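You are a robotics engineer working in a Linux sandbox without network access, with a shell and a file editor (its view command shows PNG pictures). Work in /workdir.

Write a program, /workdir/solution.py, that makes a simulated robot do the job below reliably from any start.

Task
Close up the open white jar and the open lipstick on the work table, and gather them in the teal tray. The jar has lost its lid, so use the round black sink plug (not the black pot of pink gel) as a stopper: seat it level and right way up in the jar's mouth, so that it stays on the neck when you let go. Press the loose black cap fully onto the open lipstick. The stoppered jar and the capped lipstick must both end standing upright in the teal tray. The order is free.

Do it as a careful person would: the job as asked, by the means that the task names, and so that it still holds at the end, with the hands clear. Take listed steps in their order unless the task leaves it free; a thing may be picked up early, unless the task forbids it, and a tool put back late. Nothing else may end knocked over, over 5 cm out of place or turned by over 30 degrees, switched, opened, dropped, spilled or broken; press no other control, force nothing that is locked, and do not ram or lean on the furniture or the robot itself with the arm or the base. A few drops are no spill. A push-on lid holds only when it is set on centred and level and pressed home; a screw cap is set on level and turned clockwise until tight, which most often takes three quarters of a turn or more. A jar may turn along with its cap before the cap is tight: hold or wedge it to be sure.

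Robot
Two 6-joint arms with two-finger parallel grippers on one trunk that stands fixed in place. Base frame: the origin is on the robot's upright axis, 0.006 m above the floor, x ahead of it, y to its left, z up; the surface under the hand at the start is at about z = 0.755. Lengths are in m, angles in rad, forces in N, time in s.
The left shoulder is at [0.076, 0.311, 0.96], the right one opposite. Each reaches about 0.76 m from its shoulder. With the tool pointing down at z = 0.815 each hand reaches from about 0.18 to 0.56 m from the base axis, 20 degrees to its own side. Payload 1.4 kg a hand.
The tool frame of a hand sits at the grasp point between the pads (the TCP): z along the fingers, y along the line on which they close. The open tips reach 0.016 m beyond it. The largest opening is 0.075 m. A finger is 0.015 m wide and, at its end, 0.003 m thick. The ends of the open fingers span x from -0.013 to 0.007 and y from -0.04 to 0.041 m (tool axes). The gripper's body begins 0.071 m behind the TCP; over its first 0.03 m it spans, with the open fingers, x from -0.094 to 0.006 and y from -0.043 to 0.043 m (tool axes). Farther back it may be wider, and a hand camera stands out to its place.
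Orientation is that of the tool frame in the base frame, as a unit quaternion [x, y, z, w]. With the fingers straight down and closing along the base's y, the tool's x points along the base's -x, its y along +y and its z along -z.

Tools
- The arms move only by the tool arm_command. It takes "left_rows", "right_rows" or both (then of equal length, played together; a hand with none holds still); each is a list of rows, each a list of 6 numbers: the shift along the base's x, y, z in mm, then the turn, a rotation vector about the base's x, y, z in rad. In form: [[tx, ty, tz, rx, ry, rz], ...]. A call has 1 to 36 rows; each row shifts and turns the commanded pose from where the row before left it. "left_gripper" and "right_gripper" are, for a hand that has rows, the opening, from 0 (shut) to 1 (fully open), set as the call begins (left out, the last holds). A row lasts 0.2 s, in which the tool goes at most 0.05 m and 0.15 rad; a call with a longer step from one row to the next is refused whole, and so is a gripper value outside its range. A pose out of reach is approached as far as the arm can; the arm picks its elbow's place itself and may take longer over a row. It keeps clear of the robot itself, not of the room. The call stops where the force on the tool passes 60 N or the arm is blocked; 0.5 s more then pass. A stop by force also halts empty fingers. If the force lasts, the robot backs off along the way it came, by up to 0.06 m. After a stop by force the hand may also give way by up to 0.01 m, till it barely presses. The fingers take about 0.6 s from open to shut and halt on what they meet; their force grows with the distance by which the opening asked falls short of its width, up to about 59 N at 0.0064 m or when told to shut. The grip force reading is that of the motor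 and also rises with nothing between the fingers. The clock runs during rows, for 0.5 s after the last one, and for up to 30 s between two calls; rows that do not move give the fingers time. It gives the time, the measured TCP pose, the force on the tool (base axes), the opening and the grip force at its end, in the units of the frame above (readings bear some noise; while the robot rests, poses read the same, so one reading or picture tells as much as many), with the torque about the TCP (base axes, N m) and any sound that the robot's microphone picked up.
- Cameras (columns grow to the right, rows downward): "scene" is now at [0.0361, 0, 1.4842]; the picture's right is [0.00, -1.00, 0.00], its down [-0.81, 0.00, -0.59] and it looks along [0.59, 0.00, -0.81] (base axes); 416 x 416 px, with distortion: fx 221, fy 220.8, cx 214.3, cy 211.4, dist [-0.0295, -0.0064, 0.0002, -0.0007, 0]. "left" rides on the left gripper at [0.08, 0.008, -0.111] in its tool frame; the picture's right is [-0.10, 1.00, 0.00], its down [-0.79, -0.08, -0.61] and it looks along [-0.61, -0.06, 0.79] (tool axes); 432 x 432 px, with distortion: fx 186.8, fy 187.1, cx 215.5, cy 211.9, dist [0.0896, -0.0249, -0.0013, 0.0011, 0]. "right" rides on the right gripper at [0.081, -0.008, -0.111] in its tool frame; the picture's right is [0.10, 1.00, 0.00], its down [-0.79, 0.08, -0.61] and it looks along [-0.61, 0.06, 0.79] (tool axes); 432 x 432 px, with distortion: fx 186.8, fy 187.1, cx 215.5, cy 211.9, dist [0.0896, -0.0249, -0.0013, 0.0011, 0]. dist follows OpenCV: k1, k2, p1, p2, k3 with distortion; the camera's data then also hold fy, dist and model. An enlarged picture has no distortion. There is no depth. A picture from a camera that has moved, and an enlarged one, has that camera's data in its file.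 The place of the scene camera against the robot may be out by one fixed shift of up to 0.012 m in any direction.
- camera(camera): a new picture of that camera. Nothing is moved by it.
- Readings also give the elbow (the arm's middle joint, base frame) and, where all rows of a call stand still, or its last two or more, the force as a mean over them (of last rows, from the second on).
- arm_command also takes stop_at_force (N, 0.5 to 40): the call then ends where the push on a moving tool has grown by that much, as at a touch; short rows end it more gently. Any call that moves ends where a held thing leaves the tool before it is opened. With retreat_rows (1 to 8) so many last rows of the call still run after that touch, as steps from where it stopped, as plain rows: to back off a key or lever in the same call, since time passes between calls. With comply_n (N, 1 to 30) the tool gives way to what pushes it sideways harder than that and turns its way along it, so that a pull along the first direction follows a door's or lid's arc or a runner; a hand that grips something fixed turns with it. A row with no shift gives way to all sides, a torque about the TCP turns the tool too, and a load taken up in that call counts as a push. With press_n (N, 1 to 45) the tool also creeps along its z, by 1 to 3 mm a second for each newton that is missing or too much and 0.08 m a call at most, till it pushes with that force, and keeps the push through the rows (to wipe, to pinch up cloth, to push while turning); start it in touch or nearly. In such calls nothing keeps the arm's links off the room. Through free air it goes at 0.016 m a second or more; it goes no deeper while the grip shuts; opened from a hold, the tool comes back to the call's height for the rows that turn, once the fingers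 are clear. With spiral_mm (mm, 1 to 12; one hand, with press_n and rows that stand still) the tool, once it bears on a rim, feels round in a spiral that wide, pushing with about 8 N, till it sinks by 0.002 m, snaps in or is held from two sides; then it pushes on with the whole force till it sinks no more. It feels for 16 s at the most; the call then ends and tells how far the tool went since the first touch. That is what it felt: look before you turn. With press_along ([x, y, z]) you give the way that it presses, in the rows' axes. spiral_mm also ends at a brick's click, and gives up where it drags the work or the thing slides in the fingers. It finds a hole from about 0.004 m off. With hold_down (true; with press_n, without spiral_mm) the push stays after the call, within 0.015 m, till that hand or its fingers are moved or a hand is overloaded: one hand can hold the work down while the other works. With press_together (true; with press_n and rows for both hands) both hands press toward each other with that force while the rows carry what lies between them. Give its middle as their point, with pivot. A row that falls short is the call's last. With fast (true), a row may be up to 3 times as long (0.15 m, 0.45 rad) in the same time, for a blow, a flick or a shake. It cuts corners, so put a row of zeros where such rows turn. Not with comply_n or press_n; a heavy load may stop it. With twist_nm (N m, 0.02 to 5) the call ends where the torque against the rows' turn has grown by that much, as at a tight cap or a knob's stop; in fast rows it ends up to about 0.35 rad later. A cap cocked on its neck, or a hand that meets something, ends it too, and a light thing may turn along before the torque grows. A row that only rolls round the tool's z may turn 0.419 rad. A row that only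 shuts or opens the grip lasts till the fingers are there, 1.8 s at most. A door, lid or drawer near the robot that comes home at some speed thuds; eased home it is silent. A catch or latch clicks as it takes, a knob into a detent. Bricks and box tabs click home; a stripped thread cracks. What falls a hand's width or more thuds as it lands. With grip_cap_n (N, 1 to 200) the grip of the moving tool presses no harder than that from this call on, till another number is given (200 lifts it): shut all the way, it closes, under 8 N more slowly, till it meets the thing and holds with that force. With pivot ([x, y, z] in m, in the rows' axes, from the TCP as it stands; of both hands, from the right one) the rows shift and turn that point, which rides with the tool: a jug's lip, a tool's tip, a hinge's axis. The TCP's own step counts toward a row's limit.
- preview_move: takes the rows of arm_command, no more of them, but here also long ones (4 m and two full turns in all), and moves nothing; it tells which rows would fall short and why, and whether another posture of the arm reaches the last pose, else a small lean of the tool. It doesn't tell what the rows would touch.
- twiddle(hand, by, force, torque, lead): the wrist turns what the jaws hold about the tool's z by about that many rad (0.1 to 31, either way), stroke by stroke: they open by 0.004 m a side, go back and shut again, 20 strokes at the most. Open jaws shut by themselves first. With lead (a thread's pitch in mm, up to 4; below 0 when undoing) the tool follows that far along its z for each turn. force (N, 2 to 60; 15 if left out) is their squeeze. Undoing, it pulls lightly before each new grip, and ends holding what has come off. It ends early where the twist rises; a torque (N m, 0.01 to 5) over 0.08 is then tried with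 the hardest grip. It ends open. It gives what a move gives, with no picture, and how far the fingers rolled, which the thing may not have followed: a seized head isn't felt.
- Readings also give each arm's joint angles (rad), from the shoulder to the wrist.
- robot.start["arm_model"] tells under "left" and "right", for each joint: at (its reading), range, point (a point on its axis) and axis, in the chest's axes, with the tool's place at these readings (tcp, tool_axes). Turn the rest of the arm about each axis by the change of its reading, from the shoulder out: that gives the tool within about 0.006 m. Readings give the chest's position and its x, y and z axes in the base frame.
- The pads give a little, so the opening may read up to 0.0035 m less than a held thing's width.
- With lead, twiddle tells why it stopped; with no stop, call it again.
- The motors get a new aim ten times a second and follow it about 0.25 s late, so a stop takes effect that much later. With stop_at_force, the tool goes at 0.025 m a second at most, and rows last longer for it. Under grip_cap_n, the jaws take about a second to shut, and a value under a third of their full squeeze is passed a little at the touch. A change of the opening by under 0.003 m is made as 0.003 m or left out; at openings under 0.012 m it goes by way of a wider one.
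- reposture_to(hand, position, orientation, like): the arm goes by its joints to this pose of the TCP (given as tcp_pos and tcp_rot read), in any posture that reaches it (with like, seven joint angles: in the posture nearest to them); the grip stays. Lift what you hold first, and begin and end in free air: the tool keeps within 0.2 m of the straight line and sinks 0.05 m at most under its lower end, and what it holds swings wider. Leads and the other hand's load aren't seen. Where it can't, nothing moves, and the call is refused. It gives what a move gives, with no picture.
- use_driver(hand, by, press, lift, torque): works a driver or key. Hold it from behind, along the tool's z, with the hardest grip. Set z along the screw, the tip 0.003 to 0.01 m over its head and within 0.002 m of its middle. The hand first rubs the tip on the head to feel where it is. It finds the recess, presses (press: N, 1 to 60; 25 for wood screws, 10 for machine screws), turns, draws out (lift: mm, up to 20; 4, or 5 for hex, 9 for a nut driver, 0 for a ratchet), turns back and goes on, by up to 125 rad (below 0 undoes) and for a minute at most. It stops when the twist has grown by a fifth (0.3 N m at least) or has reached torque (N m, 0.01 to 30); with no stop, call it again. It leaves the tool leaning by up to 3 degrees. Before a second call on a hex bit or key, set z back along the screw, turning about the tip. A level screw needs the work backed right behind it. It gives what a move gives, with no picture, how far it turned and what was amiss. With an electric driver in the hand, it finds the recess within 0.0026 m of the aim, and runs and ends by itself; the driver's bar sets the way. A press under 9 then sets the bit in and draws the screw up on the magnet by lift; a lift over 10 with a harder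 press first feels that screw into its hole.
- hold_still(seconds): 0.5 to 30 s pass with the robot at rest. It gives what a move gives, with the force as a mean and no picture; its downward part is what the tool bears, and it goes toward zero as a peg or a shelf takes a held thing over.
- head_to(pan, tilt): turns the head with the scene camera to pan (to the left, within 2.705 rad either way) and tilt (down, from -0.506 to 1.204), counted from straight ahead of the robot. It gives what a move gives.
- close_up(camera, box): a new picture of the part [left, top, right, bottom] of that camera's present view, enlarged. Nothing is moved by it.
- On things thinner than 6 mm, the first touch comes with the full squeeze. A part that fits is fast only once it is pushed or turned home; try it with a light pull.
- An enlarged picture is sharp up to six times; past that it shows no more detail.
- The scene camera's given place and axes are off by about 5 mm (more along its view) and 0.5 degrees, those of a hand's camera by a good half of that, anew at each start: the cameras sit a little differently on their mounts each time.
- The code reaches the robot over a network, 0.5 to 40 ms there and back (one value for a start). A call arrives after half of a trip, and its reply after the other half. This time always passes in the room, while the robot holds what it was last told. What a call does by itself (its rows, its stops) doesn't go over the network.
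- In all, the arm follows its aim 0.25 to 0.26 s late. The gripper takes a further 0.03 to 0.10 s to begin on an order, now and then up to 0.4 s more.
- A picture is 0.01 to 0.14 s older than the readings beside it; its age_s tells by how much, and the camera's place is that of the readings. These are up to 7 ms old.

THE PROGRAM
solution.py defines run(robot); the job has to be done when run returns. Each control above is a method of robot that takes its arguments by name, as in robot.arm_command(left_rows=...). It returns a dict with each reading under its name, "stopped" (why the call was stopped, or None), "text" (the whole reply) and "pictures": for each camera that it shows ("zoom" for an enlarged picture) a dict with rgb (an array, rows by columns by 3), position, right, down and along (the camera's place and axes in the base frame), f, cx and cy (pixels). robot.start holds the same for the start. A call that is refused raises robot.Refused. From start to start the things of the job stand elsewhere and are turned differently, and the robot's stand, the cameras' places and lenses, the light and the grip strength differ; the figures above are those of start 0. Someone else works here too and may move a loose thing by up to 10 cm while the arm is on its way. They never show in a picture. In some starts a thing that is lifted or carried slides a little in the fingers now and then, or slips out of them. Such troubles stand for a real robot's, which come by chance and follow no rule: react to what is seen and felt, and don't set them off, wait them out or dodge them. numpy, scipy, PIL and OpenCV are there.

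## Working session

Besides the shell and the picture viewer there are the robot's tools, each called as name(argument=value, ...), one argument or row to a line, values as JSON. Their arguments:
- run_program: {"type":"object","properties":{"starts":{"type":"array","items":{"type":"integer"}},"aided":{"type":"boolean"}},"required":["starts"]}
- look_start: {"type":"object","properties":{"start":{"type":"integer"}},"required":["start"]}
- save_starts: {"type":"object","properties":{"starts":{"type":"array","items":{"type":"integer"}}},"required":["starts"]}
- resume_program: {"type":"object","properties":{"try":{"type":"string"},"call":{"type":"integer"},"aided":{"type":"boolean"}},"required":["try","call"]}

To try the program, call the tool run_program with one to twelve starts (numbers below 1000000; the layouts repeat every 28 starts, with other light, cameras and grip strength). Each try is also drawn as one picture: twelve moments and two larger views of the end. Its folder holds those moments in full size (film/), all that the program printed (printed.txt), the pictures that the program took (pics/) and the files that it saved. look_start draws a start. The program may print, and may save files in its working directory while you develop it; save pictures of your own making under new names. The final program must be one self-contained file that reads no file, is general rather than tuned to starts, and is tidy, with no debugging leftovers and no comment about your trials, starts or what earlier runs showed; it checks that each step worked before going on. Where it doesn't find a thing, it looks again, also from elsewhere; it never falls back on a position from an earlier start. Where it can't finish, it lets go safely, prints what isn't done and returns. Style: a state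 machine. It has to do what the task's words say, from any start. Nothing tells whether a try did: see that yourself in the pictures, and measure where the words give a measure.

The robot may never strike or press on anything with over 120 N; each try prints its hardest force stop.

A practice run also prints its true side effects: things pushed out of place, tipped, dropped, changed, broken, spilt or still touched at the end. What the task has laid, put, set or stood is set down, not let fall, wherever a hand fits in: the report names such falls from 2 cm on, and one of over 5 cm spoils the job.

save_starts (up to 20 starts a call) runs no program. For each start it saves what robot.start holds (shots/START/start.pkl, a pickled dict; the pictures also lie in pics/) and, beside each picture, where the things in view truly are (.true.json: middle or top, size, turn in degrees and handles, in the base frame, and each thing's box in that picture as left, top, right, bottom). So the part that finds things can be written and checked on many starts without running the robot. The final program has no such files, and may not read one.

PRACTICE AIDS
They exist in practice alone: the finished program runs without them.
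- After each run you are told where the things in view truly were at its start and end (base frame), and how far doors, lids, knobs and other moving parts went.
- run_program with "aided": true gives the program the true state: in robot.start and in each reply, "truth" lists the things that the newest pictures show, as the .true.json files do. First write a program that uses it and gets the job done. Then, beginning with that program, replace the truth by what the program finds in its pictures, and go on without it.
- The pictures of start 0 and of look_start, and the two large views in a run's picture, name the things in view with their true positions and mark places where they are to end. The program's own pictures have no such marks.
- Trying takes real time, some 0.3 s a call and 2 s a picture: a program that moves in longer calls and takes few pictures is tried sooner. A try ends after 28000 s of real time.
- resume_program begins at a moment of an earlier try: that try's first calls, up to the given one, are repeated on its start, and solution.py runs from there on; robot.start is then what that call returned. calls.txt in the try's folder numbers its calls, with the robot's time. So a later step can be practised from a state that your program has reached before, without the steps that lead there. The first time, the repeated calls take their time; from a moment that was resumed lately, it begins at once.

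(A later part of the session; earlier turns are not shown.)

run_program(
  starts=[9,10,11,13,14,15,16,17,18,19],
  aided=true,
)

```text
start 9: the program ran to its end; ended at 206 s after 290 calls; force stops 0; side effects: none; picture: runs/021_start9/film.png
truly, at the start (base frame, m): lipstick middle [0.515, 0.175, 0.797], turned -178.0 degrees; nail remover jar middle [0.528, 0.018, 0.804], turned -158.0 degrees; teal sorting tray top [0.411, 0.026, 0.767], turned 89.0 degrees; plug middle [0.487, -0.151, 0.777], turned 147.0 degrees; sorting tray middle [0.411, 0.026, 0.774], turned 89.0 degrees; settled polish bottle middle [0.622, -0.117, 0.801], turned -87.0 degrees; settled polish bottle middle [0.619, -0.067, 0.801], turned -87.0 degrees; settled polish bottle middle [0.625, -0.167, 0.801], turned -87.0 degrees; lipstick cap middle [0.455, 0.184, 0.786], turned 93.0 degrees; filled resin mould middle [0.624, 0.023, 0.771], turned 101.0 degrees; badge blank middle [0.638, -0.226, 0.768], turned -87.0 degrees; painted tip bar middle [0.585, 0.372, 0.773], turned 87.0 degrees; badge blank middle [0.642, -0.301, 0.768], turned -87.0 degrees; used tip bar middle [0.597, 0.142, 0.773], turned 99.0 degrees
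truly, at the end (base frame, m): lipstick middle [0.411, 0.069, 0.801], turned 148.0 degrees; nail remover jar middle [0.413, -0.002, 0.808], turned -143.0 degrees; teal sorting tray top [0.411, 0.026, 0.767], turned 89.0 degrees; plug middle [0.413, -0.002, 0.861], turned 177.0 degrees; painted tip bar middle [0.585, 0.372, 0.773], turned 87.0 degrees
truly, parts that move: electric nail file switch slides from 0 (shut) to 12 (open) mm: 0 at the start, 0 to 0 on the way, 0 at the end; remover tin lid turns from 0 (shut) to 105 (open) degrees: -0 at the start, -0 to -0 on the way, -0 at the end
[290] done
cpu 16 {'lip': (411, 69, 801, 148, 0), 'jar': (413, -2, 808, -143, 0), 'plug': (413, -2, 861, 177, 0), 'tray': (411, 26, 774, 89, 0), 'cap': (411, 69, 820, 58, 0)}

start 10: the program ran to its end; ended at 219 s after 324 calls; force stops 0; side effects: none; picture: runs/021_start10/film.png
truly, at the start (base frame, m): lipstick middle [0.498, 0.169, 0.796], turned -41.0 degrees; nail remover jar middle [0.508, -0.102, 0.803], turned -97.0 degrees; teal sorting tray top [0.374, -0.019, 0.767], turned 124.0 degrees; plug middle [0.34, -0.168, 0.777], turned -127.0 degrees; sorting tray middle [0.374, -0.019, 0.773], turned 124.0 degrees; settled polish bottle middle [0.604, -0.185, 0.8], turned -91.0 degrees; settled polish bottle middle [0.605, -0.135, 0.8], turned -91.0 degrees; settled polish bottle middle [0.604, -0.235, 0.8], turned -91.0 degrees; lipstick cap middle [0.457, 0.126, 0.785], turned 89.0 degrees; filled resin mould middle [0.616, -0.046, 0.77], turned 97.0 degrees; badge blank middle [0.613, -0.296, 0.767], turned -91.0 degrees; painted tip bar middle [0.599, 0.305, 0.772], turned 83.0 degrees; badge blank middle [0.613, -0.371,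 0.767], turned -91.0 degrees; used tip bar middle [0.597, 0.075, 0.772], turned 95.0 degrees
truly, at the end (base frame, m): lipstick middle [0.352, 0.012, 0.8], turned -40.0 degrees; nail remover jar middle [0.389, -0.038, 0.807], turned -64.0 degrees; teal sorting tray top [0.374, -0.019, 0.767], turned 124.0 degrees; plug middle [0.389, -0.038, 0.861], turned -79.0 degrees; badge blank middle [0.612, -0.446, 0.767], turned -91.0 degrees
truly, parts that move: electric nail file switch slides from 0 (shut) to 12 (open) mm: 0 at the start, 0 to 0 on the way, 0 at the end; remover tin lid turns from 0 (shut) to 105 (open) degrees: -0 at the start, -0 to -0 on the way, -0 at the end
[258] approach: the plug is not where it was
[324] done
cpu 19 {'lip': (352, 12, 800, -40, 0), 'jar': (389, -38, 807, -64, 0), 'plug': (389, -38, 861, -79, 0), 'tray': (374, -19, 773, 124, 0), 'cap': (352, 12, 820, 49, 0)}

start 11: the program ran to its end; ended at 312 s after 516 calls; force stops 0; side effects: none; picture: runs/021_start11/film.png
truly, at the start (base frame, m): lipstick middle [0.525, 0.25, 0.799], turned -62.0 degrees; nail remover jar middle [0.543, -0.112, 0.806], turned 59.0 degrees; teal sorting tray top [0.415, -0.061, 0.769], turned 76.0 degrees; plug middle [0.439, -0.195, 0.779], turned -138.0 degrees; sorting tray middle [0.415, -0.061, 0.776], turned 76.0 degrees; settled polish bottle middle [0.632, -0.171, 0.803], turned -90.0 degrees; settled polish bottle middle [0.633, -0.121, 0.803], turned -90.0 degrees; settled polish bottle middle [0.633, -0.071, 0.803], turned -90.0 degrees; lipstick cap middle [0.485, 0.19, 0.788], turned 90.0 degrees; badge blank middle [0.642, -0.231, 0.77], turned -90.0 degrees; badge blank middle [0.641, -0.306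, 0.77], turned -90.0 degrees; filled resin mould middle [0.644, 0.019, 0.773], turned 98.0 degrees; painted tip bar middle [0.627, 0.369, 0.775], turned 84.0 degrees
truly, at the end (base frame, m): lipstick middle [0.425, -0.019, 0.803], turned -134.0 degrees; nail remover jar middle [0.411, -0.084, 0.81], turned 77.0 degrees; teal sorting tray top [0.415, -0.061, 0.769], turned 76.0 degrees; plug middle [0.41, -0.084, 0.863], turned -120.0 degrees
truly, parts that move: electric nail file switch slides from 0 (shut) to 12 (open) mm: 0 at the start, 0 to 0 on the way, 0 at the end; remover tin lid turns from 0 (shut) to 105 (open) degrees: -0 at the start, -0 to -0 on the way, -0 at the end
[208] thread_cap: the cap does not go down into its place
[516] done
cpu 26 {'lip': (425, -19, 803, -134, 0), 'jar': (411, -84, 810, 77, 0), 'plug': (410, -84, 863, -120, 0), 'tray': (415, -61, 776, 76, 0), 'cap': (425, -19, 822, 46, 0)}

start 13: the program ran to its end; ended at 383 s after 536 calls; force stops 0; side effects: none; picture: runs/021_start13/film.png
truly, at the start (base frame, m): lipstick middle [0.54, 0.179, 0.794], turned 26.0 degrees; nail remover jar middle [0.518, 0.03, 0.801], turned -68.0 degrees; teal sorting tray top [0.396, 0.003, 0.765], turned 82.0 degrees; plug middle [0.47, -0.136, 0.775], turned 2.0 degrees; lipstick cap middle [0.452, 0.201, 0.783], turned 95.0 degrees; sorting tray middle [0.396, 0.003, 0.771], turned 82.0 degrees; bare tip bar middle [0.585, 0.279, 0.77], turned 95.0 degrees; used tip bar middle [0.596, 0.165, 0.77], turned 101.0 degrees; painted tip bar middle [0.574, 0.394, 0.77], turned 89.0 degrees; bare tip bar middle [0.63, 0.284, 0.77], turned 98.0 degrees; used tip bar middle [0.641, 0.169, 0.77], turned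 104.0 degrees; painted tip bar middle [0.619, 0.398, 0.77], turned 92.0 degrees; filled resin mould middle [0.628, 0.047, 0.768], turned 103.0 degrees; gel brush middle [0.688, 0.284, 0.766], turned 99.0 degrees; settled polish bottle middle [0.626, -0.043, 0.798], turned -85.0 degrees; settled polish bottle middle [0.631, -0.093, 0.798], turned -85.0 degrees
truly, at the end (base frame, m): lipstick middle [0.39, -0.037, 0.798], turned 55.0 degrees; nail remover jar middle [0.401, 0.031, 0.805], turned -65.0 degrees; teal sorting tray top [0.396, 0.003, 0.765], turned 82.0 degrees; plug middle [0.401, 0.031, 0.859], turned 21.0 degrees; painted tip bar middle [0.574, 0.394, 0.77], turned 89.0 degrees
truly, parts that move: polish shaker knob turns from 0 (shut) to 70 (open) degrees: 0 at the start, 0 to 0 on the way, 0 at the end; electric nail file switch slides from 0 (shut) to 12 (open) mm: 0 at the start, 0 to 0 on the way, 0 at the end; remover tin lid turns from 0 (shut) to 105 (open) degrees: -0 at the start, -0 to -0 on the way, -0 at the end
[194] press_cap: the cap does not snap home
[409] approach: the jar is not where it was
[536] done
cpu 28 {'lip': (390, -37, 798, 55, 0), 'jar': (401, 31, 805, -65, 0), 'plug': (401, 31, 859, 21, 0), 'tray': (396, 3, 771, 82, 0), 'cap': (390, -37, 818, 53, 0)}

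start 14: the program ran to its end; ended at 213 s after 312 calls; force stops 0; side effects: none; picture: runs/021_start14/film.png
truly, at the start (base frame, m): lipstick middle [0.444, 0.05, 0.801], turned -141.0 degrees; nail remover jar middle [0.525, -0.109, 0.808], turned 163.0 degrees; teal sorting tray top [0.382, -0.044, 0.772], turned -13.0 degrees; plug middle [0.416, -0.18, 0.782], turned -104.0 degrees; lipstick cap middle [0.458, 0.116, 0.79], turned 87.0 degrees; sorting tray middle [0.382, -0.044, 0.778], turned -13.0 degrees; settled polish bottle middle [0.588, -0.252, 0.805], turned -93.0 degrees; settled polish bottle middle [0.591, -0.202, 0.805], turned -93.0 degrees; settled polish bottle middle [0.594, -0.152, 0.805], turned -93.0 degrees; badge blank middle [0.595, -0.312, 0.772], turned -93.0 degrees; used tip bar middle [0.595, 0.059, 0.777], turned 93.0 degrees; badge blank middle [0.591, -0.387, 0.772], turned -93.0 degrees; bare tip bar middle [0.602, 0.173, 0.777], turned 87.0 degrees; filled resin mould middle [0.609, -0.062, 0.775], turned 95.0 degrees; remover tin lid middle [0.688, -0.237, 0.793], turned to -0.0 degrees (shut 0.0, open 105.0); polish remover tin middle [0.689, -0.237, 0.778], turned -93.0 degrees
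truly, at the end (base frame, m): lipstick middle [0.34, -0.034, 0.805], turned -134.0 degrees; nail remover jar middle [0.41, -0.048, 0.812], turned 158.0 degrees; teal sorting tray top [0.382, -0.044, 0.772], turned -13.0 degrees; plug middle [0.409, -0.048, 0.866], turned -87.0 degrees; badge blank middle [0.587, -0.462, 0.772], turned -93.0 degrees; silver ring middle [0.581, -0.562, 0.772], turned 87.0 degrees
truly, parts that move: remover tin lid turns from 0 (shut) to 105 (open) degrees: -0 at the start, -0 to -0 on the way, -0 at the end; electric nail file switch slides from 0 (shut) to 12 (open) mm: 0 at the start, 0 to 0 on the way, 0 at the end
[203] approach: the jar is not where it was
[312] done
cpu 19 {'lip': (340, -34, 805, -134, 0), 'jar': (410, -48, 812, 158, 0), 'plug': (409, -48, 866, -87, 0), 'tray': (382, -44, 778, -13, 0), 'cap': (340, -34, 825, 48, 0)}

start 15: the program ran to its end; ended at 197 s after 258 calls; force stops 0; side effects: none; picture: runs/021_start15/film.png
truly, at the start (base frame, m): lipstick middle [0.432, 0.104, 0.786], turned -111.0 degrees; nail remover jar middle [0.498, -0.082, 0.793], turned -32.0 degrees; teal sorting tray top [0.304, 0.068, 0.757], turned -85.0 degrees; plug middle [0.314, -0.122, 0.767], turned -167.0 degrees; lipstick cap middle [0.393, 0.2, 0.775], turned 95.0 degrees; sorting tray middle [0.304, 0.068, 0.763], turned -85.0 degrees; used tip bar middle [0.537, 0.163, 0.762], turned 101.0 degrees; bare tip bar middle [0.526, 0.278, 0.762], turned 95.0 degrees; settled polish bottle middle [0.567, -0.045, 0.79], turned -85.0 degrees; settled polish bottle middle [0.572, -0.095, 0.79], turned -85.0 degrees; used tip bar middle [0.582, 0.168, 0.762], turned 104.0 degrees; settled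 polish bottle middle [0.577, -0.144, 0.79], turned -85.0 degrees; filled resin mould middle [0.569, 0.046, 0.76], turned 103.0 degrees; bare tip bar middle [0.571, 0.282, 0.762], turned 98.0 degrees; painted tip bar middle [0.516, 0.392, 0.762], turned 89.0 degrees; badge blank middle [0.593, -0.203, 0.757], turned -85.0 degrees
truly, at the end (base frame, m): lipstick middle [0.303, 0.112, 0.79], turned -131.0 degrees; nail remover jar middle [0.312, 0.047, 0.797], turned -13.0 degrees; teal sorting tray top [0.307, 0.07, 0.757], turned -85.0 degrees; plug middle [0.31, 0.045, 0.851], turned -148.0 degrees; painted tip bar middle [0.516, 0.392, 0.762], turned 89.0 degrees; lipstick cap middle [0.303, 0.112, 0.81], turned 49.0 degrees; painted tip bar middle [0.56, 0.397, 0.762], turned 92.0 degrees; bare tip bar middle [0.526, 0.278, 0.762], turned 95.0 degrees; bare tip bar middle [0.571, 0.282, 0.762], turned 98.0 degrees
truly, parts that move: electric nail file switch slides from 0 (shut) to 12 (open) mm: 0 at the start, 0 to 0 on the way, 0 at the end; remover tin lid turns from 0 (shut) to 105 (open) degrees: -0 at the start, -0 to -0 on the way, -0 at the end
[258] done
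cpu 15 {'lip': (303, 112, 790, -131, 0), 'jar': (312, 47, 797, -13, 0), 'plug': (310, 45, 851, -148, 0), 'tray': (307, 70, 763, -85, 0), 'cap': (303, 112, 810, 49, 0)}

start 16: the program ran to its end; ended at 238 s after 364 calls; force stops 0; side effects: none; picture: runs/021_start16/film.png
truly, at the start (base frame, m): lipstick middle [0.496, 0.033, 0.79], turned -60.0 degrees; nail remover jar middle [0.499, -0.111, 0.797], turned -141.0 degrees; teal sorting tray top [0.353, -0.012, 0.76], turned -119.0 degrees; plug middle [0.379, -0.151, 0.77], turned -74.0 degrees; sorting tray middle [0.353, -0.012, 0.767], turned -119.0 degrees; lipstick cap middle [0.452, 0.152, 0.779], turned 86.0 degrees; settled polish bottle middle [0.583, -0.167, 0.794], turned -94.0 degrees; settled polish bottle middle [0.586, -0.117, 0.794], turned -94.0 degrees; settled polish bottle middle [0.58, -0.217, 0.794], turned -94.0 degrees; badge blank middle [0.586, -0.278, 0.761], turned -94.0 degrees; filled resin mould middle [0.602, -0.028, 0.764], turned 94.0 degrees; badge blank middle [0.581, -0.352, 0.761], turned -94.0 degrees; used tip bar middle [0.589, 0.093, 0.766], turned 92.0 degrees; remover tin lid middle [0.68, -0.203, 0.781], turned to -0.0 degrees (shut 0.0, open 105.0); polish remover tin middle [0.681, -0.203, 0.767], turned -94.0 degrees; electric nail file switch middle [0.686, -0.053, 0.785], slid to 0.0 (shut 0.0, open 0.012)
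truly, at the end (base frame, m): lipstick middle [0.373, 0.026, 0.794], turned -46.0 degrees; nail remover jar middle [0.344, -0.034, 0.801], turned -125.0 degrees; teal sorting tray top [0.353, -0.012, 0.76], turned -119.0 degrees; plug middle [0.345, -0.035, 0.854], turned -58.0 degrees; badge blank middle [0.576, -0.427, 0.761], turned -94.0 degrees; silver ring middle [0.57, -0.527, 0.761], turned 86.0 degrees; badge blank middle [0.581, -0.352, 0.761], turned -94.0 degrees; silver bangle middle [0.566, -0.602, 0.763], turned 86.0 degrees
truly, parts that move: remover tin lid turns from 0 (shut) to 105 (open) degrees: -0 at the start, -0 to -0 on the way, -0 at the end; electric nail file switch slides from 0 (shut) to 12 (open) mm: 0 at the start, 0 to 0 on the way, 0 at the end
[364] done
cpu 18 {'lip': (373, 26, 794, -46, 0), 'jar': (344, -34, 801, -125, 0), 'plug': (345, -35, 854, -58, 0), 'tray': (353, -12, 767, -119, 0), 'cap': (373, 26, 813, 47, 0)}

start 17: the program ran to its end; ended at 203 s after 304 calls; force stops 0; side effects: none; picture: runs/021_start17/film.png
truly, at the start (base frame, m): lipstick middle [0.387, -0.001, 0.803], turned 62.0 degrees; nail remover jar middle [0.467, -0.199, 0.81], turned -128.0 degrees; teal sorting tray top [0.321, -0.113, 0.773], turned 145.0 degrees; plug middle [0.326, -0.268, 0.783], turned -170.0 degrees; sorting tray middle [0.321, -0.113, 0.78], turned 145.0 degrees; settled polish bottle middle [0.529, -0.3, 0.807], turned -97.0 degrees; settled polish bottle middle [0.534, -0.25, 0.807], turned -97.0 degrees; settled polish bottle middle [0.54, -0.201, 0.807], turned -97.0 degrees; badge blank middle [0.531, -0.361, 0.774], turned -97.0 degrees; badge blank middle [0.522, -0.435,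 0.774], turned -97.0 degrees; filled resin mould middle [0.561, -0.112, 0.777], turned 91.0 degrees; remover tin lid middle [0.629, -0.292, 0.794], turned to -0.0 degrees (shut 0.0, open 105.0); badge blank middle [0.513, -0.51, 0.774], turned -97.0 degrees; painted tip bar middle [0.583, 0.237, 0.779], turned 77.0 degrees; polish remover tin middle [0.63, -0.292, 0.78], turned -97.0 degrees; lipstick cap middle [0.423, 0.075, 0.792], turned 83.0 degrees
truly, at the end (base frame, m): lipstick middle [0.288, -0.088, 0.807], turned 24.0 degrees; nail remover jar middle [0.345, -0.127, 0.814], turned -93.0 degrees; teal sorting tray top [0.322, -0.113, 0.773], turned 145.0 degrees; plug middle [0.344, -0.128, 0.867], turned -128.0 degrees; badge blank middle [0.513, -0.51, 0.774], turned -97.0 degrees; badge blank middle [0.522, -0.435, 0.774], turned -97.0 degrees; silver ring middle [0.501, -0.609, 0.774], turned 83.0 degrees; badge blank middle [0.531, -0.361, 0.774], turned -97.0 degrees; settled polish bottle middle [0.529, -0.3, 0.807], turned -97.0 degrees; silver bangle middle [0.492, -0.683, 0.776], turned 83.0 degrees; lipstick cap middle [0.288, -0.088, 0.826], turned 23.0 degrees; sorting tray middle [0.322, -0.113, 0.78], turned 145.0 degrees; settled polish bottle middle [0.534, -0.25, 0.807], turned -97.0 degrees
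truly, parts that move: remover tin lid turns from 0 (shut) to 105 (open) degrees: -0 at the start, -0 to -0 on the way, -0 at the end; electric nail file switch slides from 0 (shut) to 12 (open) mm: 0 at the start, 0 to 0 on the way, 0 at the end
[186] approach: the jar is not where it was
[304] done
cpu 20 {'lip': (288, -88, 807, 24, 0), 'jar': (345, -127, 814, -93, 0), 'plug': (344, -128, 867, -128, 0), 'tray': (322, -113, 780, 145, 0), 'cap': (288, -88, 826, 23, 0)}

start 18: the program ran to its end; ended at 198 s after 289 calls; force stops 0; side effects: none; picture: runs/021_start18/film.png
truly, at the start (base frame, m): lipstick middle [0.512, 0.232, 0.794], turned -70.0 degrees; nail remover jar middle [0.508, 0.009, 0.801], turned -68.0 degrees; teal sorting tray top [0.363, 0.047, 0.765], turned 86.0 degrees; plug middle [0.489, -0.117, 0.775], turned -170.0 degrees; sorting tray middle [0.363, 0.047, 0.771], turned 86.0 degrees; settled polish bottle middle [0.62, -0.074, 0.798], turned -84.0 degrees; settled polish bottle middle [0.615, -0.025, 0.798], turned -84.0 degrees; lipstick cap middle [0.439, 0.219, 0.783], turned 96.0 degrees; settled polish bottle middle [0.625, -0.124, 0.798], turned -84.0 degrees; painted tip bar middle [0.56, 0.412, 0.77], turned 90.0 degrees; filled resin mould middle [0.616, 0.066, 0.768], turned 104.0 degrees; badge blank middle [0.641, -0.183, 0.765], turned -84.0 degrees
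truly, at the end (base frame, m): lipstick middle [0.367, 0.089, 0.798], turned -124.0 degrees; nail remover jar middle [0.365, 0.018, 0.805], turned -71.0 degrees; teal sorting tray top [0.363, 0.047, 0.765], turned 86.0 degrees; plug middle [0.364, 0.016, 0.859], turned -159.0 degrees; painted tip bar middle [0.56, 0.412, 0.77], turned 90.0 degrees; painted tip bar middle [0.605, 0.417, 0.77], turned 93.0 degrees; lipstick cap middle [0.367, 0.089, 0.818], turned 55.0 degrees; bare tip bar middle [0.572, 0.298, 0.77], turned 96.0 degrees
truly, parts that move: electric nail file switch slides from 0 (shut) to 12 (open) mm: 0 at the start, 0 to 0 on the way, 0 at the end; remover tin lid turns from 0 (shut) to 105 (open) degrees: -0 at the start, -0 to -0 on the way, -0 at the end
[289] done
cpu 16 {'lip': (367, 89, 798, -124, 0), 'jar': (365, 18, 805, -71, 0), 'plug': (364, 16, 859, -159, 0), 'tray': (363, 47, 771, 86, 0), 'cap': (367, 89, 818, 55, 0)}

start 19: the program ran to its end; ended at 341 s after 533 calls; force stops 0; side effects: none; picture: runs/021_start19/film.png
truly, at the start (base frame, m): lipstick middle [0.449, 0.192, 0.784], turned -68.0 degrees; nail remover jar middle [0.482, -0.065, 0.791], turned 4.0 degrees; teal sorting tray top [0.335, 0.06, 0.754], turned -95.0 degrees; plug middle [0.314, -0.181, 0.764], turned -164.0 degrees; lipstick cap middle [0.394, 0.195, 0.773], turned 96.0 degrees; sorting tray middle [0.335, 0.06, 0.761], turned -95.0 degrees; used tip bar middle [0.538, 0.16, 0.76], turned 102.0 degrees; bare tip bar middle [0.526, 0.275, 0.76], turned 96.0 degrees; used tip bar middle [0.583, 0.165, 0.76], turned 105.0 degrees; bare tip bar middle [0.571, 0.279, 0.76], turned 99.0 degrees; settled polish bottle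 middle [0.576, -0.097, 0.788], turned -84.0 degrees; settled polish bottle middle [0.57, -0.047, 0.788], turned -84.0 degrees; settled polish bottle middle [0.581, -0.147, 0.788], turned -84.0 degrees; painted tip bar middle [0.514, 0.389, 0.76], turned 90.0 degrees; filled resin mould middle [0.571, 0.043, 0.758], turned 104.0 degrees; painted tip bar middle [0.558, 0.394, 0.76], turned 93.0 degrees
truly, at the end (base frame, m): lipstick middle [0.339, 0.101, 0.788], turned -116.0 degrees; nail remover jar middle [0.336, 0.037, 0.795], turned 34.0 degrees; teal sorting tray top [0.335, 0.06, 0.754], turned -95.0 degrees; plug middle [0.335, 0.037, 0.848], turned -138.0 degrees; painted tip bar middle [0.514, 0.389, 0.76], turned 90.0 degrees; lipstick cap middle [0.339, 0.101, 0.807], turned 54.0 degrees; painted tip bar middle [0.558, 0.394, 0.76], turned 93.0 degrees; bare tip bar middle [0.526, 0.275, 0.76], turned 96.0 degrees
truly, parts that move: remover tin lid turns from 0 (shut) to 105 (open) degrees: -0 at the start, -0 to -0 on the way, -0 at the end; electric nail file switch slides from 0 (shut) to 12 (open) mm: 0 at the start, 0 to 0 on the way, 0 at the end
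[393] set_down: the jar does not go down into its place
[413] put_back: the jar does not go down into its place
[533] done
cpu 29 {'lip': (339, 101, 788, -116, 0), 'jar': (336, 37, 795, 34, 0), 'plug': (335, 37, 848, -138, 0), 'tray': (335, 60, 761, -95, 0), 'cap': (339, 101, 807, 54, 0)}
```

```bash
cd /workdir && ls && ls dev && wc -l dev/p*.py dev/dbg.py && cat build.sh
```

```text
build.sh
dev
n.sh
pics
runs
shots
solution.py
start0
v
alts.py
common.py
dbg.py
dims.py
dims2.py
dims3.py
ds.py
e1.py
e2.py
e3.py
e4.py
e5.py
e6.py
e7.py
ed.py
mont.py
old_arm.py
p1_base.py
p2_shapes.py
p3_vision.py
p4_arm.py
p5_table.py
p6_job.py
plot.py
raw.py
replay.py
rs.py
sum.py
x0.py
x1.py
x2.py
x3.py
x4.py
x5.py
   88 dev/p1_base.py
   76 dev/p2_shapes.py
  325 dev/p3_vision.py
  155 dev/p4_arm.py
  213 dev/p5_table.py
  352 dev/p6_job.py
   22 dev/plot.py
   66 dev/dbg.py
 1297 total
#!/bin/sh
cd /workdir; if [ "$1" = final ]; then cat dev/p[1-9]_*.py > solution.py; else cat dev/p[1-9]_*.py dev/dbg.py > solution.py; fi; python3 -c "import solution"
```

```bash
cd /workdir && cat dev/p1_base.py dev/p2_shapes.py dev/p3_vision.py
```

```text
"""Cap the lipstick, stopper the white jar with the sink plug, and stand both in the teal tray.

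Things are found by sliding colour templates of their shapes over enlarged pictures, and are
measured by fitting the shapes' outlines to the edges there. The arms are soft and their readings
are off, so every fine move is made relative to what the hand's own camera sees. The job itself is
a state machine (class Job) that looks at the table again after every step.
"""
import itertools

import cv2
import numpy as np
from scipy.spatial.transform import Rotation

MM = 0.001
DEG = np.pi / 180
UP = np.array([0.0, 0.0, 1.0])


# ------------------------------------------------------------------------------------ geometry

def turn(vector):
    """Rotation matrix of a rotation vector."""
    return cv2.Rodrigues(np.asarray(vector, float))[0]


def turn_vector(matrix):
    return Rotation.from_matrix(matrix).as_rotvec()


def norm(vector):
    return float(np.linalg.norm(vector))


def wrap(angle, period=2 * np.pi):
    return (angle + period / 2) % period - period / 2


def swing(source, target):
    """The shortest rotation that takes one unit vector to another."""
    axis = np.cross(source, target)
    return turn(axis / max(norm(axis), 1e-9) * np.arctan2(norm(axis), np.dot(source, target)))


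class Pose:
    """A position p and an orientation R."""

    def __init__(self, p=(0, 0, 0), R=None):
        self.p = np.array(p, float)
        self.R = np.eye(3) if R is None else R

    def __matmul__(self, other):
        return Pose(self.p + self.R @ other.p, self.R @ other.R)

    def apply(self, points):
        return np.asarray(points) @ self.R.T + self.p

    def inverse(self):
        return Pose(-self.p @ self.R, self.R.T)

    def shifted(self, shift):
        return Pose(self.p + shift, self.R)

    def raised(self, height):
        return self.shifted(UP * height)

    def at_height(self, z):
        return self.raised(z - self.p[2])

    def stepped(self, step):
        """This pose after a shift (step[:3]) and a turn about its own origin (step[3:])."""
        return Pose(self.p + step[:3], turn(step[3:]) @ self.R)

    def step_to(self, other):
        return np.r_[other.p - self.p, turn_vector(other.R @ self.R.T)]

    def levelled(self):
        return Pose(self.p, swing(self.R[:, 2], UP) @ self.R)

    @property
    def tilt(self):
        return float(np.arccos(np.clip(self.R[2, 2], -1, 1)))

    @property
    def yaw(self):
        level = self.levelled().R
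        return float(np.arctan2(level[1, 0], level[0, 0]))


# -------------------------------------------------------------------------------------- shapes

def lathed(*profile, sides=48):
    """Points of a round solid, from (radius, height) pairs in mm."""
    a = np.linspace(0, 2 * np.pi, sides, endpoint=False)
    return np.vstack([np.c_[r * np.cos(a), r * np.sin(a), np.full_like(a, z)] for r, z in profile]) * MM


def boxed(length, width, corner, *profile):
    """Points of a box with round corners, from (inset, height) pairs in mm."""
    a = np.concatenate([np.linspace(0, np.pi / 2, 7) + k * np.pi / 2 for k in range(4)])
    centres = np.repeat([[1, 1], [-1, 1], [-1, -1], [1, -1]], 7, axis=0) * [length / 2 - corner, width / 2 - corner]
    return np.vstack([np.c_[centres + (corner - inset) * np.c_[np.cos(a), np.sin(a)], np.full_like(a, z)]
                      for inset, z in profile]) * MM


def rounded_block(width, low, high, radius):
    a = np.linspace(0, np.pi / 2, 5)
    insets, rises = radius * (1 - np.sin(a)), radius * (1 - np.cos(a))
    return boxed(width, width, radius, *zip(insets, low + rises), *zip(insets, high - rises))


def gloss(top):
    """The cap's end face, which turns into a mirror when seen at a low angle."""
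    return "gloss", boxed(19.6, 19.6, 2.7, (0.8, top - 0.8), (1.7, top - 0.2), (2.7, top))


class Shape:
    """Convex coloured parts stacked along z, with the origin in the middle of the foot."""

    def __init__(self, name, parts, marks, period=None, grip=(0, 0)):
        self.name = name
        self.parts = parts          # (colour, points)
        self.marks = marks          # the colours by which it is found
        self.period = period        # the turn after which it looks the same; None if round
        self.grip_height, self.grip_width = np.multiply(grip, MM)
        self.points = np.vstack([points for _, points in parts])
        self.height = self.points[:, 2].max()
        self.radius = np.linalg.norm(self.points[:, :2], axis=1).max()
        self.middle = UP * self.height / 2
        self.boxes = np.array([[self.points.min(axis=0), self.points.max(axis=0)]])     # what a hand keeps clear of


def fingers(width):
    """The two fingers at this opening, in the tool's frame."""
    tip = [[5.5, 0, 16], [6, 2.6, 16], [-5.5, 0, 16]]
    knuckle = [[-21, 0, -2], [4, 0, -2], [5.5, 7.7, -10.7]]
    root = [[-40.4, 0, -45], [2, 0, -45], [4.2, 23.3, -45]]
    parts = [("black", (np.array(points) * MM + [0, width / 2, 0]) * [1, side, 1])
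             for side in (1, -1) for points in (tip + knuckle, knuckle + root)]
    return Shape("fingers", parts, ["black"])


SHOULDER, SLEEVE_TOP = 30 * MM, 46.2 * MM       # heights on the lipstick
TRAY_FLOOR, TRAY_INSIDE = 3.5 * MM, np.array([68, 48]) * MM

CAP = Shape("cap", [("black", rounded_block(19.6, 0, 44, 2.7)), gloss(44)], ["black"], 90 * DEG, grip=(28, 19.6))
LIPSTICK = Shape("open lipstick", [("gold", rounded_block(19, 0, 29.8, 2.75)),
                                   ("gold", lathed((7, 29.8), (7, 46.2), sides=12)),
                                   ("red", lathed((5.4, 46.2), (5.4, 59.8), (1.8, 66.3), sides=12))],
                 ["gold", "red"], 90 * DEG, grip=(24, 19))
CAPPED = Shape("capped lipstick", [("gold", rounded_block(19, 0, 29.8, 2.75)),
                                   ("black", rounded_block(19.6, 30.3, 74.3, 2.7)), gloss(74.3)],
               ["gold", "black"], 90 * DEG, grip=(50, 19.6))
PLUG = Shape("plug", [("black", lathed((23.6, 0), (23.6, 4.2), (18.8, 7))),
                      ("chrome", lathed((4.8, 7), (4.8, 17))),
                      ("chrome", lathed((5, 17), (9.9, 19), (9.9, 22.2), (6.6, 26.3), (1, 27)))],
             ["black"], grip=(22, 20))
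JAR = Shape("jar", [("white", lathed((21.9, 0), (28.1, 5.7), (28.1, 42.6), (21.9, 60))),
                    ("navy", lathed((23.1, 57.6), (24.8, 58.3), (25.5, 60), (24.8, 61.7))),
                    ("white", lathed((22.55, 61), (22.55, 80.4))),
                    ("hollow", lathed((20, 80.4)))], ["navy", "hollow"], grip=(74, 45))
TRAY = Shape("tray", [("teal", boxed(149.8, 109.9, 6, (0.85, 0), (0, 18), (1, 19.9)))], ["teal"], 180 * DEG)
TRAY.boxes = MM * np.array([[[68, -55, 0], [75, 55, 20]], [[-75, -55, 0], [-68, 55, 20]],
                            [[-75, 48, 0], [75, 55, 20]], [[-75, -55, 0], [75, -48, 20]]])

# -------------------------------------------------------------------------------------- vision

def tones(rgb):
    """Logarithms of brightness, of red over green and of green over blue."""
    log = np.log(np.asarray(rgb, np.float32) + 10)
    return np.stack([log.max(axis=-1), log[..., 0] - log[..., 1], log[..., 1] - log[..., 2]], axis=-1)


def ramp(x, zero, one):
    return np.clip((x - zero) / (one - zero), 0, 1)


# How much a pixel looks like each colour, from its tones relative to those of the table.
# The lipstick's black and gold mirror the tray, so both may have a teal tint.
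COLOURS = {
    "black": lambda v, r, y: (ramp(v, -0.55, -0.95) * ramp(r, 0.5, 0.25) * ramp(y, 0.6, 0.3)
                              * np.maximum(ramp(r, -0.7, -0.5), ramp(v, -1.15, -1.5))),
    "gold": lambda v, r, y: ramp(y - 0.45 * np.minimum(r, 0), 0.2, 0.55) * ramp(r, 0.7, 0.45),
    "red": lambda v, r, y: ramp(r, 0.4, 0.7) * ramp(y, 0.3, 0.0),
    "navy": lambda v, r, y: ramp(r + y, -0.45, -0.8) * ramp(y - r, 0.3, 0.1) * ramp(v, -0.1, -0.4),
    "teal": lambda v, r, y: ramp(r, -0.35, -0.6) * ramp(y - r, -0.1, 0.1) * ramp(y, 0.2, 0.0),
    "hollow": lambda v, r, y: ramp(v, -0.15, -0.55) * ramp(r + y, 0.1, -0.1) * ramp(r + y, -1.0, -0.75),
}


def table_tone(rgb, expected=None):
    """The tones of the wooden table top in a picture."""
    t = tones(rgb[::4, ::4]).reshape(-1, 3)
    if expected is None:
        wood = (t[:, 1] + t[:, 2] > 0.1) & (t[:, 1] < 0.55) & (t[:, 1] > -0.15) & (t[:, 2] < 0.7)
        wood &= t[:, 0] > np.percentile(t[:, 0], 90) - 0.45
    else:
        wood = (np.abs(t[:, 1:] - expected[1:]).max(axis=1) < 0.15) & (t[:, 0] > expected[0] - 0.9)
    if wood.mean() < 0.04:
        return np.median(t, axis=0) if expected is None else expected
    return np.median(t[wood], axis=0)


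def slack(across=0.0, height=0.0, tilt=0.0, yaw=0.0):
    """How far a pose may be off, from mm and degrees."""
    return np.maximum(np.r_[across * MM, across * MM, height * MM, tilt * DEG, tilt * DEG, yaw * DEG], 1e-6)


class Body:
    """A shape at a pose, and how well the pictures bear that out."""

    def __init__(self, shape, pose, doubt=None):
        self.shape, self.pose = shape, pose
        self.doubt = doubt          # None: only hides other things, and is not fitted
        self.match = 0.0            # agreement of the colours, 0 to 1
        self.support = 0.0          # share of the outline that lies on edges

    @property
    def middle(self):
        return self.pose.apply(self.shape.middle)

    @property
    def points(self):
        return self.pose.apply(self.shape.points)

    @property
    def score(self):
        return self.match * self.support

    def distances(self, points):
        local = self.pose.inverse().apply(points)
        if self.shape.period is None:
            local = np.c_[np.hypot(local[:, 0], local[:, 1]), np.zeros(len(local)), local[:, 2]]
        local, low, high = local[:, None], self.shape.boxes[:, 0], self.shape.boxes[:, 1]
        return np.linalg.norm(local - np.clip(local, low, high), axis=2).min(axis=1)


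class View:
    """An undistorted picture. The camera sits at `mount` on whatever has the pose `pose`."""

    def __init__(self, picture, pose, mount, doubt, table=None):
        self.rgb = np.asarray(picture["rgb"], np.float32)
        self.f, self.centre = picture["f"], np.array([picture["cx"], picture["cy"]])
        self.size = self.rgb.shape[0]
        self.pose, self.mount, self.doubt = pose, mount, doubt
        self.table = table_tone(self.rgb, table)
        self._tones = tones(cv2.GaussianBlur(self.rgb, (0, 0), 0.6)) - self.table
        self._maps = {}

    @property
    def camera(self):
        return self.pose @ self.mount

    def project(self, points):
        local = self.camera.inverse().apply(points)
        return local[..., :2] / np.maximum(local[..., 2:], 0.01) * self.f + self.centre

    def ray(self, pixel):
        return self.camera.R @ np.r_[(pixel - self.centre) / self.f, 1]

    def on_level(self, pixel, z):
        ray, origin = self.ray(pixel), self.camera.p
        return origin + ray * (z - origin[2]) / min(ray[2], -0.05)

    def scale(self, point):
        """Pixels per metre at a point."""
        return self.f / max(self.camera.inverse().apply(point)[2], 0.01)

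    def colour(self, name):
        if name not in self._maps:
            self._maps[name] = COLOURS[name](*np.moveaxis(self._tones, -1, 0)).astype(np.float32)
        return self._maps[name]


def layers(view, bodies):
    """(body, colour, outline in space, outline in the picture) of all parts, back to front."""
    result = []
    for body in bodies:
        eye = body.pose.inverse().apply(view.camera.p)
        for colour, points in sorted(body.shape.parts, key=lambda part: -abs(part[1][:, 2].mean() - eye[2])):
            if colour == "gloss" and eye[2] - body.shape.height > 0.7 * norm(eye[:2]):
                continue
            points = body.pose.apply(points)
            pixels = view.project(points)
            hull = cv2.convexHull(pixels.astype(np.float32), returnPoints=False)[:, 0]
            result.append((body, colour, points[hull], pixels[hull]))
    return result


def paint(parts, size, origin=0, zoom=1.0):
    """A picture of which part is in front at each pixel; len(parts) where there is none."""
    image = np.full((size[1], size[0]), len(parts), np.uint8)
    for index, (_, _, _, pixels) in enumerate(parts):
        cv2.fillConvexPoly(image, np.round(((pixels + 0.5) * zoom - 0.5 - origin) * 16).astype(np.int32), index, shift=4)
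    return image


def slide(view, body, reach, scene=None):
    """Slide a body's colour template up to `reach` pixels; return the best match and its shift."""
    parts = layers(view, scene or [body])
    own = np.vstack([pixels for owner, _, _, pixels in parts if owner is body])
    zoom = 1 / max(1, round(view.scale(body.middle) * MM))
    band = max(2, round(3 * MM * view.scale(body.middle) * zoom))
    low = np.floor(own.min(axis=0) * zoom).astype(int) - band - 1
    size = np.ceil(own.max(axis=0) * zoom).astype(int) + band + 2 - low
    reach = int(reach * zoom) + 1
    if size.max() > 3 * view.size:
        return 0.0, np.zeros(2)
    labels = paint(parts, size, low, zoom)
    first = [owner for owner, *_ in parts].index(body)
    window = np.float32([[1, 0, reach - low[0]], [0, 1, reach - low[1]]])
    disc = cv2.getStructuringElement(cv2.MORPH_ELLIPSE, (2 * band + 1, 2 * band + 1))
    score = 1.0
    for mark in body.shape.marks:
        inside = np.float32([owner is body and colour == mark for owner, colour, *_ in parts] + [0])[labels]
        telling = np.float32([colour not in (mark, "chrome", "gloss") and (owner is body or index < first)
                              for index, (owner, colour, *_) in enumerate(parts)] + [1])[labels]
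        around = cv2.dilate(inside, disc) * telling
        if inside.sum() < 8 or around.sum() < 8:
            continue
        seen = cv2.resize(view.colour(mark), None, fx=zoom, fy=zoom, interpolation=cv2.INTER_AREA)
        seen = cv2.warpAffine(seen, window, tuple(int(n) for n in size + 2 * reach), flags=cv2.INTER_NEAREST,
                              borderValue=0.4)
        contrast = cv2.matchTemplate(seen, inside / inside.sum() - around / around.sum(), cv2.TM_CCORR)
        score = score * np.maximum(contrast, 1e-4) ** (1 / len(body.shape.marks))
    if np.isscalar(score):
        return 0.0, np.zeros(2)
    _, best, _, place = cv2.minMaxLoc(score)
    return best, (np.array(place) - reach) / zoom


class Edges:
    """Points on a body's visible outline in one view, and the edges that lie across each."""

    STEP = 0.5      # pixels between samples across the outline
    KEEP = 4        # edges kept for each point
    BLURRED = {"red": "gold", "gloss": "black"}     # borders that reflections make unreliable
    ALONE = {"black": 0.3, "teal": 1.0}             # how surely a colour does not go on beyond the outline

    def __init__(self, view, body, parts, labels, reach):
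        self.view, self.body = view, body
        colours = np.array([colour for _, colour, *_ in parts] + ["none"])
        spacing = np.clip(view.scale(body.middle) * 0.8 * MM, 1.5, 5.0)
        rows = [self._trace(index, part, colours, labels, spacing, reach)
                for index, part in enumerate(parts) if part[0] is body]
        points, self.pixels, self.normals, self.offsets, self.strengths = (np.concatenate(x) for x in zip(*rows))
        self.local = body.pose.inverse().apply(points)

    def _trace(self, index, part, colours, labels, spacing, reach):
        _, colour, corners, outline = part
        sides = np.roll(outline, -1, axis=0) - outline
        lengths = np.linalg.norm(sides, axis=1) + 1e-9
        ends = np.cumsum(lengths)
        at = np.arange(spacing / 2, ends[-1], spacing)
        side = np.searchsorted(ends, at)
        share = 1 - (ends[side] - at) / lengths[side]
        points = corners[side] + (np.roll(corners, -1, axis=0) - corners)[side] * share[:, None]
        normals = sides[side, ::-1] * [1, -1] / lengths[side, None]
        pixels = self.view.project(points)

        def label(distance):
            x, y = np.clip(np.round(pixels + normals * distance).astype(int), 0, self.view.size - 1).T
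            return labels[y, x]

        outer = label(2.0)
        keep = (label(-1.0) == index) & (colours[outer] != colour) & ((outer < index) | (colours[outer] == "none"))
        keep &= colours[outer] != self.BLURRED.get(colour)
        keep &= ((pixels > 3) & (pixels < self.view.size - 4)).all(axis=1)
        return (points[keep], pixels[keep], normals[keep], *self._search(colour, pixels[keep], normals[keep], reach))

    def _search(self, colour, pixels, normals, reach):
        if not len(pixels):
            return np.zeros((2, 0, self.KEEP))
        along = np.arange(-reach - 3, reach + 3.01, self.STEP)
        line = pixels[:, None] + normals[:, None] * along[None, :, None]
        beside = (normals[:, ::-1] * [1, -1])[:, None]
        profile = np.mean([cv2.remap(self.view.rgb, (line + beside * k).astype(np.float32), None, cv2.INTER_LINEAR,
                                     borderMode=cv2.BORDER_REPLICATE) for k in (-1, 0, 1)], axis=0)
        profile = cv2.GaussianBlur(profile, (5, 1), 0.9)
        change = np.linalg.norm(np.gradient(profile, self.STEP, axis=1), axis=2)
        before, here, after = change[:, 3:-5], change[:, 4:-4], change[:, 5:-3]
        sharpness = here - 0.5 * np.minimum(change[:, :-8], change[:, 8:])
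        strength = ramp(sharpness / (profile[:, 4:-4].max(axis=2) + 20), 0.02, 0.2) * ((here >= before) & (here > after))
        if colour in COLOURS:
            like = COLOURS[colour](*np.moveaxis(tones(profile) - self.view.table, -1, 0))
            if colour in ("black", "navy", "hollow"):
                light = np.log(profile.sum(axis=2) + 30)
                strength *= ramp(light[:, 5:-3] - light[:, 3:-5], -0.03, 0.03)
            strength *= (0.15 + 0.85 * like[:, :-8]) * (1 - self.ALONE.get(colour, 0.85) * like[:, 8:])
        offset = along[4:-4] + self.STEP * np.clip((before - after) / (2 * np.minimum(before - 2 * here + after, -1e-6)),
                                                   -0.5, 0.5)
        best = np.argsort(-strength, axis=1)[:, :self.KEEP]
        return np.take_along_axis(offset, best, 1), np.take_along_axis(strength, best, 1)

    def misses(self, width):
        """For each point: pixels to its likeliest edge, and how far that edge is trusted."""
        moved = ((self.view.project(self.body.pose.apply(self.local)) - self.pixels) * self.normals).sum(axis=1)
        gaps = self.offsets - moved[:, None]
        likelihood = self.strengths * np.exp(-0.5 * (gaps / width) ** 2)
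        rows, best = np.arange(len(gaps)), likelihood.argmax(axis=1)
        return gaps[rows, best], likelihood[rows, best] / (likelihood[rows, best] + 0.15)

    def slopes(self):
        """How each point moves across the outline with a step of the body, and with one of the view."""
        camera, points = self.view.camera, self.body.pose.apply(self.local)
        local = camera.inverse().apply(points)
        depth = local[:, 2:]
        pull = np.c_[self.normals, -(self.normals * local[:, :2]).sum(axis=1, keepdims=True) / depth]
        pull = pull * self.view.f / depth @ camera.R.T
        return (np.c_[pull, np.cross(points - self.body.pose.p, pull)],
                -np.c_[pull, np.cross(points - self.view.pose.p, pull)])

    @property
    def support(self):
        gaps, trust = self.misses(1.5)
        limit = max(1.0, 0.3 * MM * self.view.scale(self.body.middle))
        return float(np.mean((np.abs(gaps) < limit) & (trust > 0.15))) if len(gaps) >= 12 else 0.0


def fit(views, bodies, reach=2.5 * MM):
    """Adjust bodies (listed back to front) and views, each within its doubt, until outlines lie on edges.

    Returns the final Edges by (view, body)."""
    fitted = [body for body in bodies if body.doubt is not None]
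    nodes = fitted + views
    priors = [node.pose for node in nodes]
    stiffness = np.concatenate([node.doubt for node in nodes]) ** -2.0
    slot = {node: np.arange(6 * i, 6 * i + 6) for i, node in enumerate(nodes)}
    for share in (1.0, 0.6, 0.3, 0.12, 0.05):
        traced, widths = {}, {}
        for view in views:
            parts = layers(view, bodies)
            labels = paint(parts, (view.size, view.size))
            for body in fitted:
                widths[view, body] = max(0.7, 0.7 * share * reach * view.scale(body.middle))
                traced[view, body] = Edges(view, body, parts, labels, int(2.5 * widths[view, body]) + 2)
        for _ in range(4):
            normal = np.diag(stiffness)
            pull = stiffness * np.concatenate([node.pose.step_to(prior) for node, prior in zip(nodes, priors)])
            for (view, body), edges in traced.items():
                gaps, trust = edges.misses(widths[view, body])
                slopes, slots = np.hstack(edges.slopes()), np.r_[slot[body], slot[view]]
                noise = np.hypot(1.5 * widths[view, body], 0.5 * MM * view.scale(body.middle))
                weighted = slopes.T * trust / noise ** 2
                normal[np.ix_(slots, slots)] += weighted @ slopes
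                pull[slots] += weighted @ gaps
            step = np.linalg.solve(normal, pull)
            for node in nodes:
                node.pose = node.pose.stepped(step[slot[node]])
    for body in fitted:
        body.support = traced[views[0], body].support
        body.match = slide(views[0], body, 0, bodies)[0]
    return traced


def best_fit(view, scene, body, guesses, reach):
    """Fit a body from each guess, first within a wide reach, and keep the best result. The first guess is favoured."""
    results = []
    for body.pose in guesses:
        if reach:
            fit([view], scene, reach)
        fit([view], scene)
        rank = body.match ** 0.5 * body.support ** 3 * (1 if results else 1.3)
        results.append((rank, body.pose, body.match, body.support))
        if body.match > 0.5 and body.support > 0.92:
            break
    _, body.pose, body.match, body.support = max(results, key=lambda result: result[0])


def standing_poses(shape):
    turns = [0] if shape.period is None else np.arange(0, shape.period, 15 * DEG)
    return [Pose(R=turn(UP * yaw)) for yaw in turns]


def sweep(view, shape, poses, level, cells=3):
    """Search a whole view for a shape that rests at this level in one of these poses; best first."""
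    found = []
    for cell in itertools.product(range(cells), repeat=2):
        pixel = (np.array(cell) + 0.5) * view.size / cells
        trials = []
        for pose in poses:
            body = Body(shape, pose.raised(level))
            body.pose = body.pose.shifted(view.on_level(pixel, body.middle[2]) - body.middle)
            body.match, shift = slide(view, body, view.size / cells / 2)
            body.pose = body.pose.shifted(view.on_level(pixel + shift, body.middle[2]) - body.middle)
            trials.append(body)
        found.append(max(trials, key=lambda body: body.match))
    return sorted(found, key=lambda body: -body.match)
```

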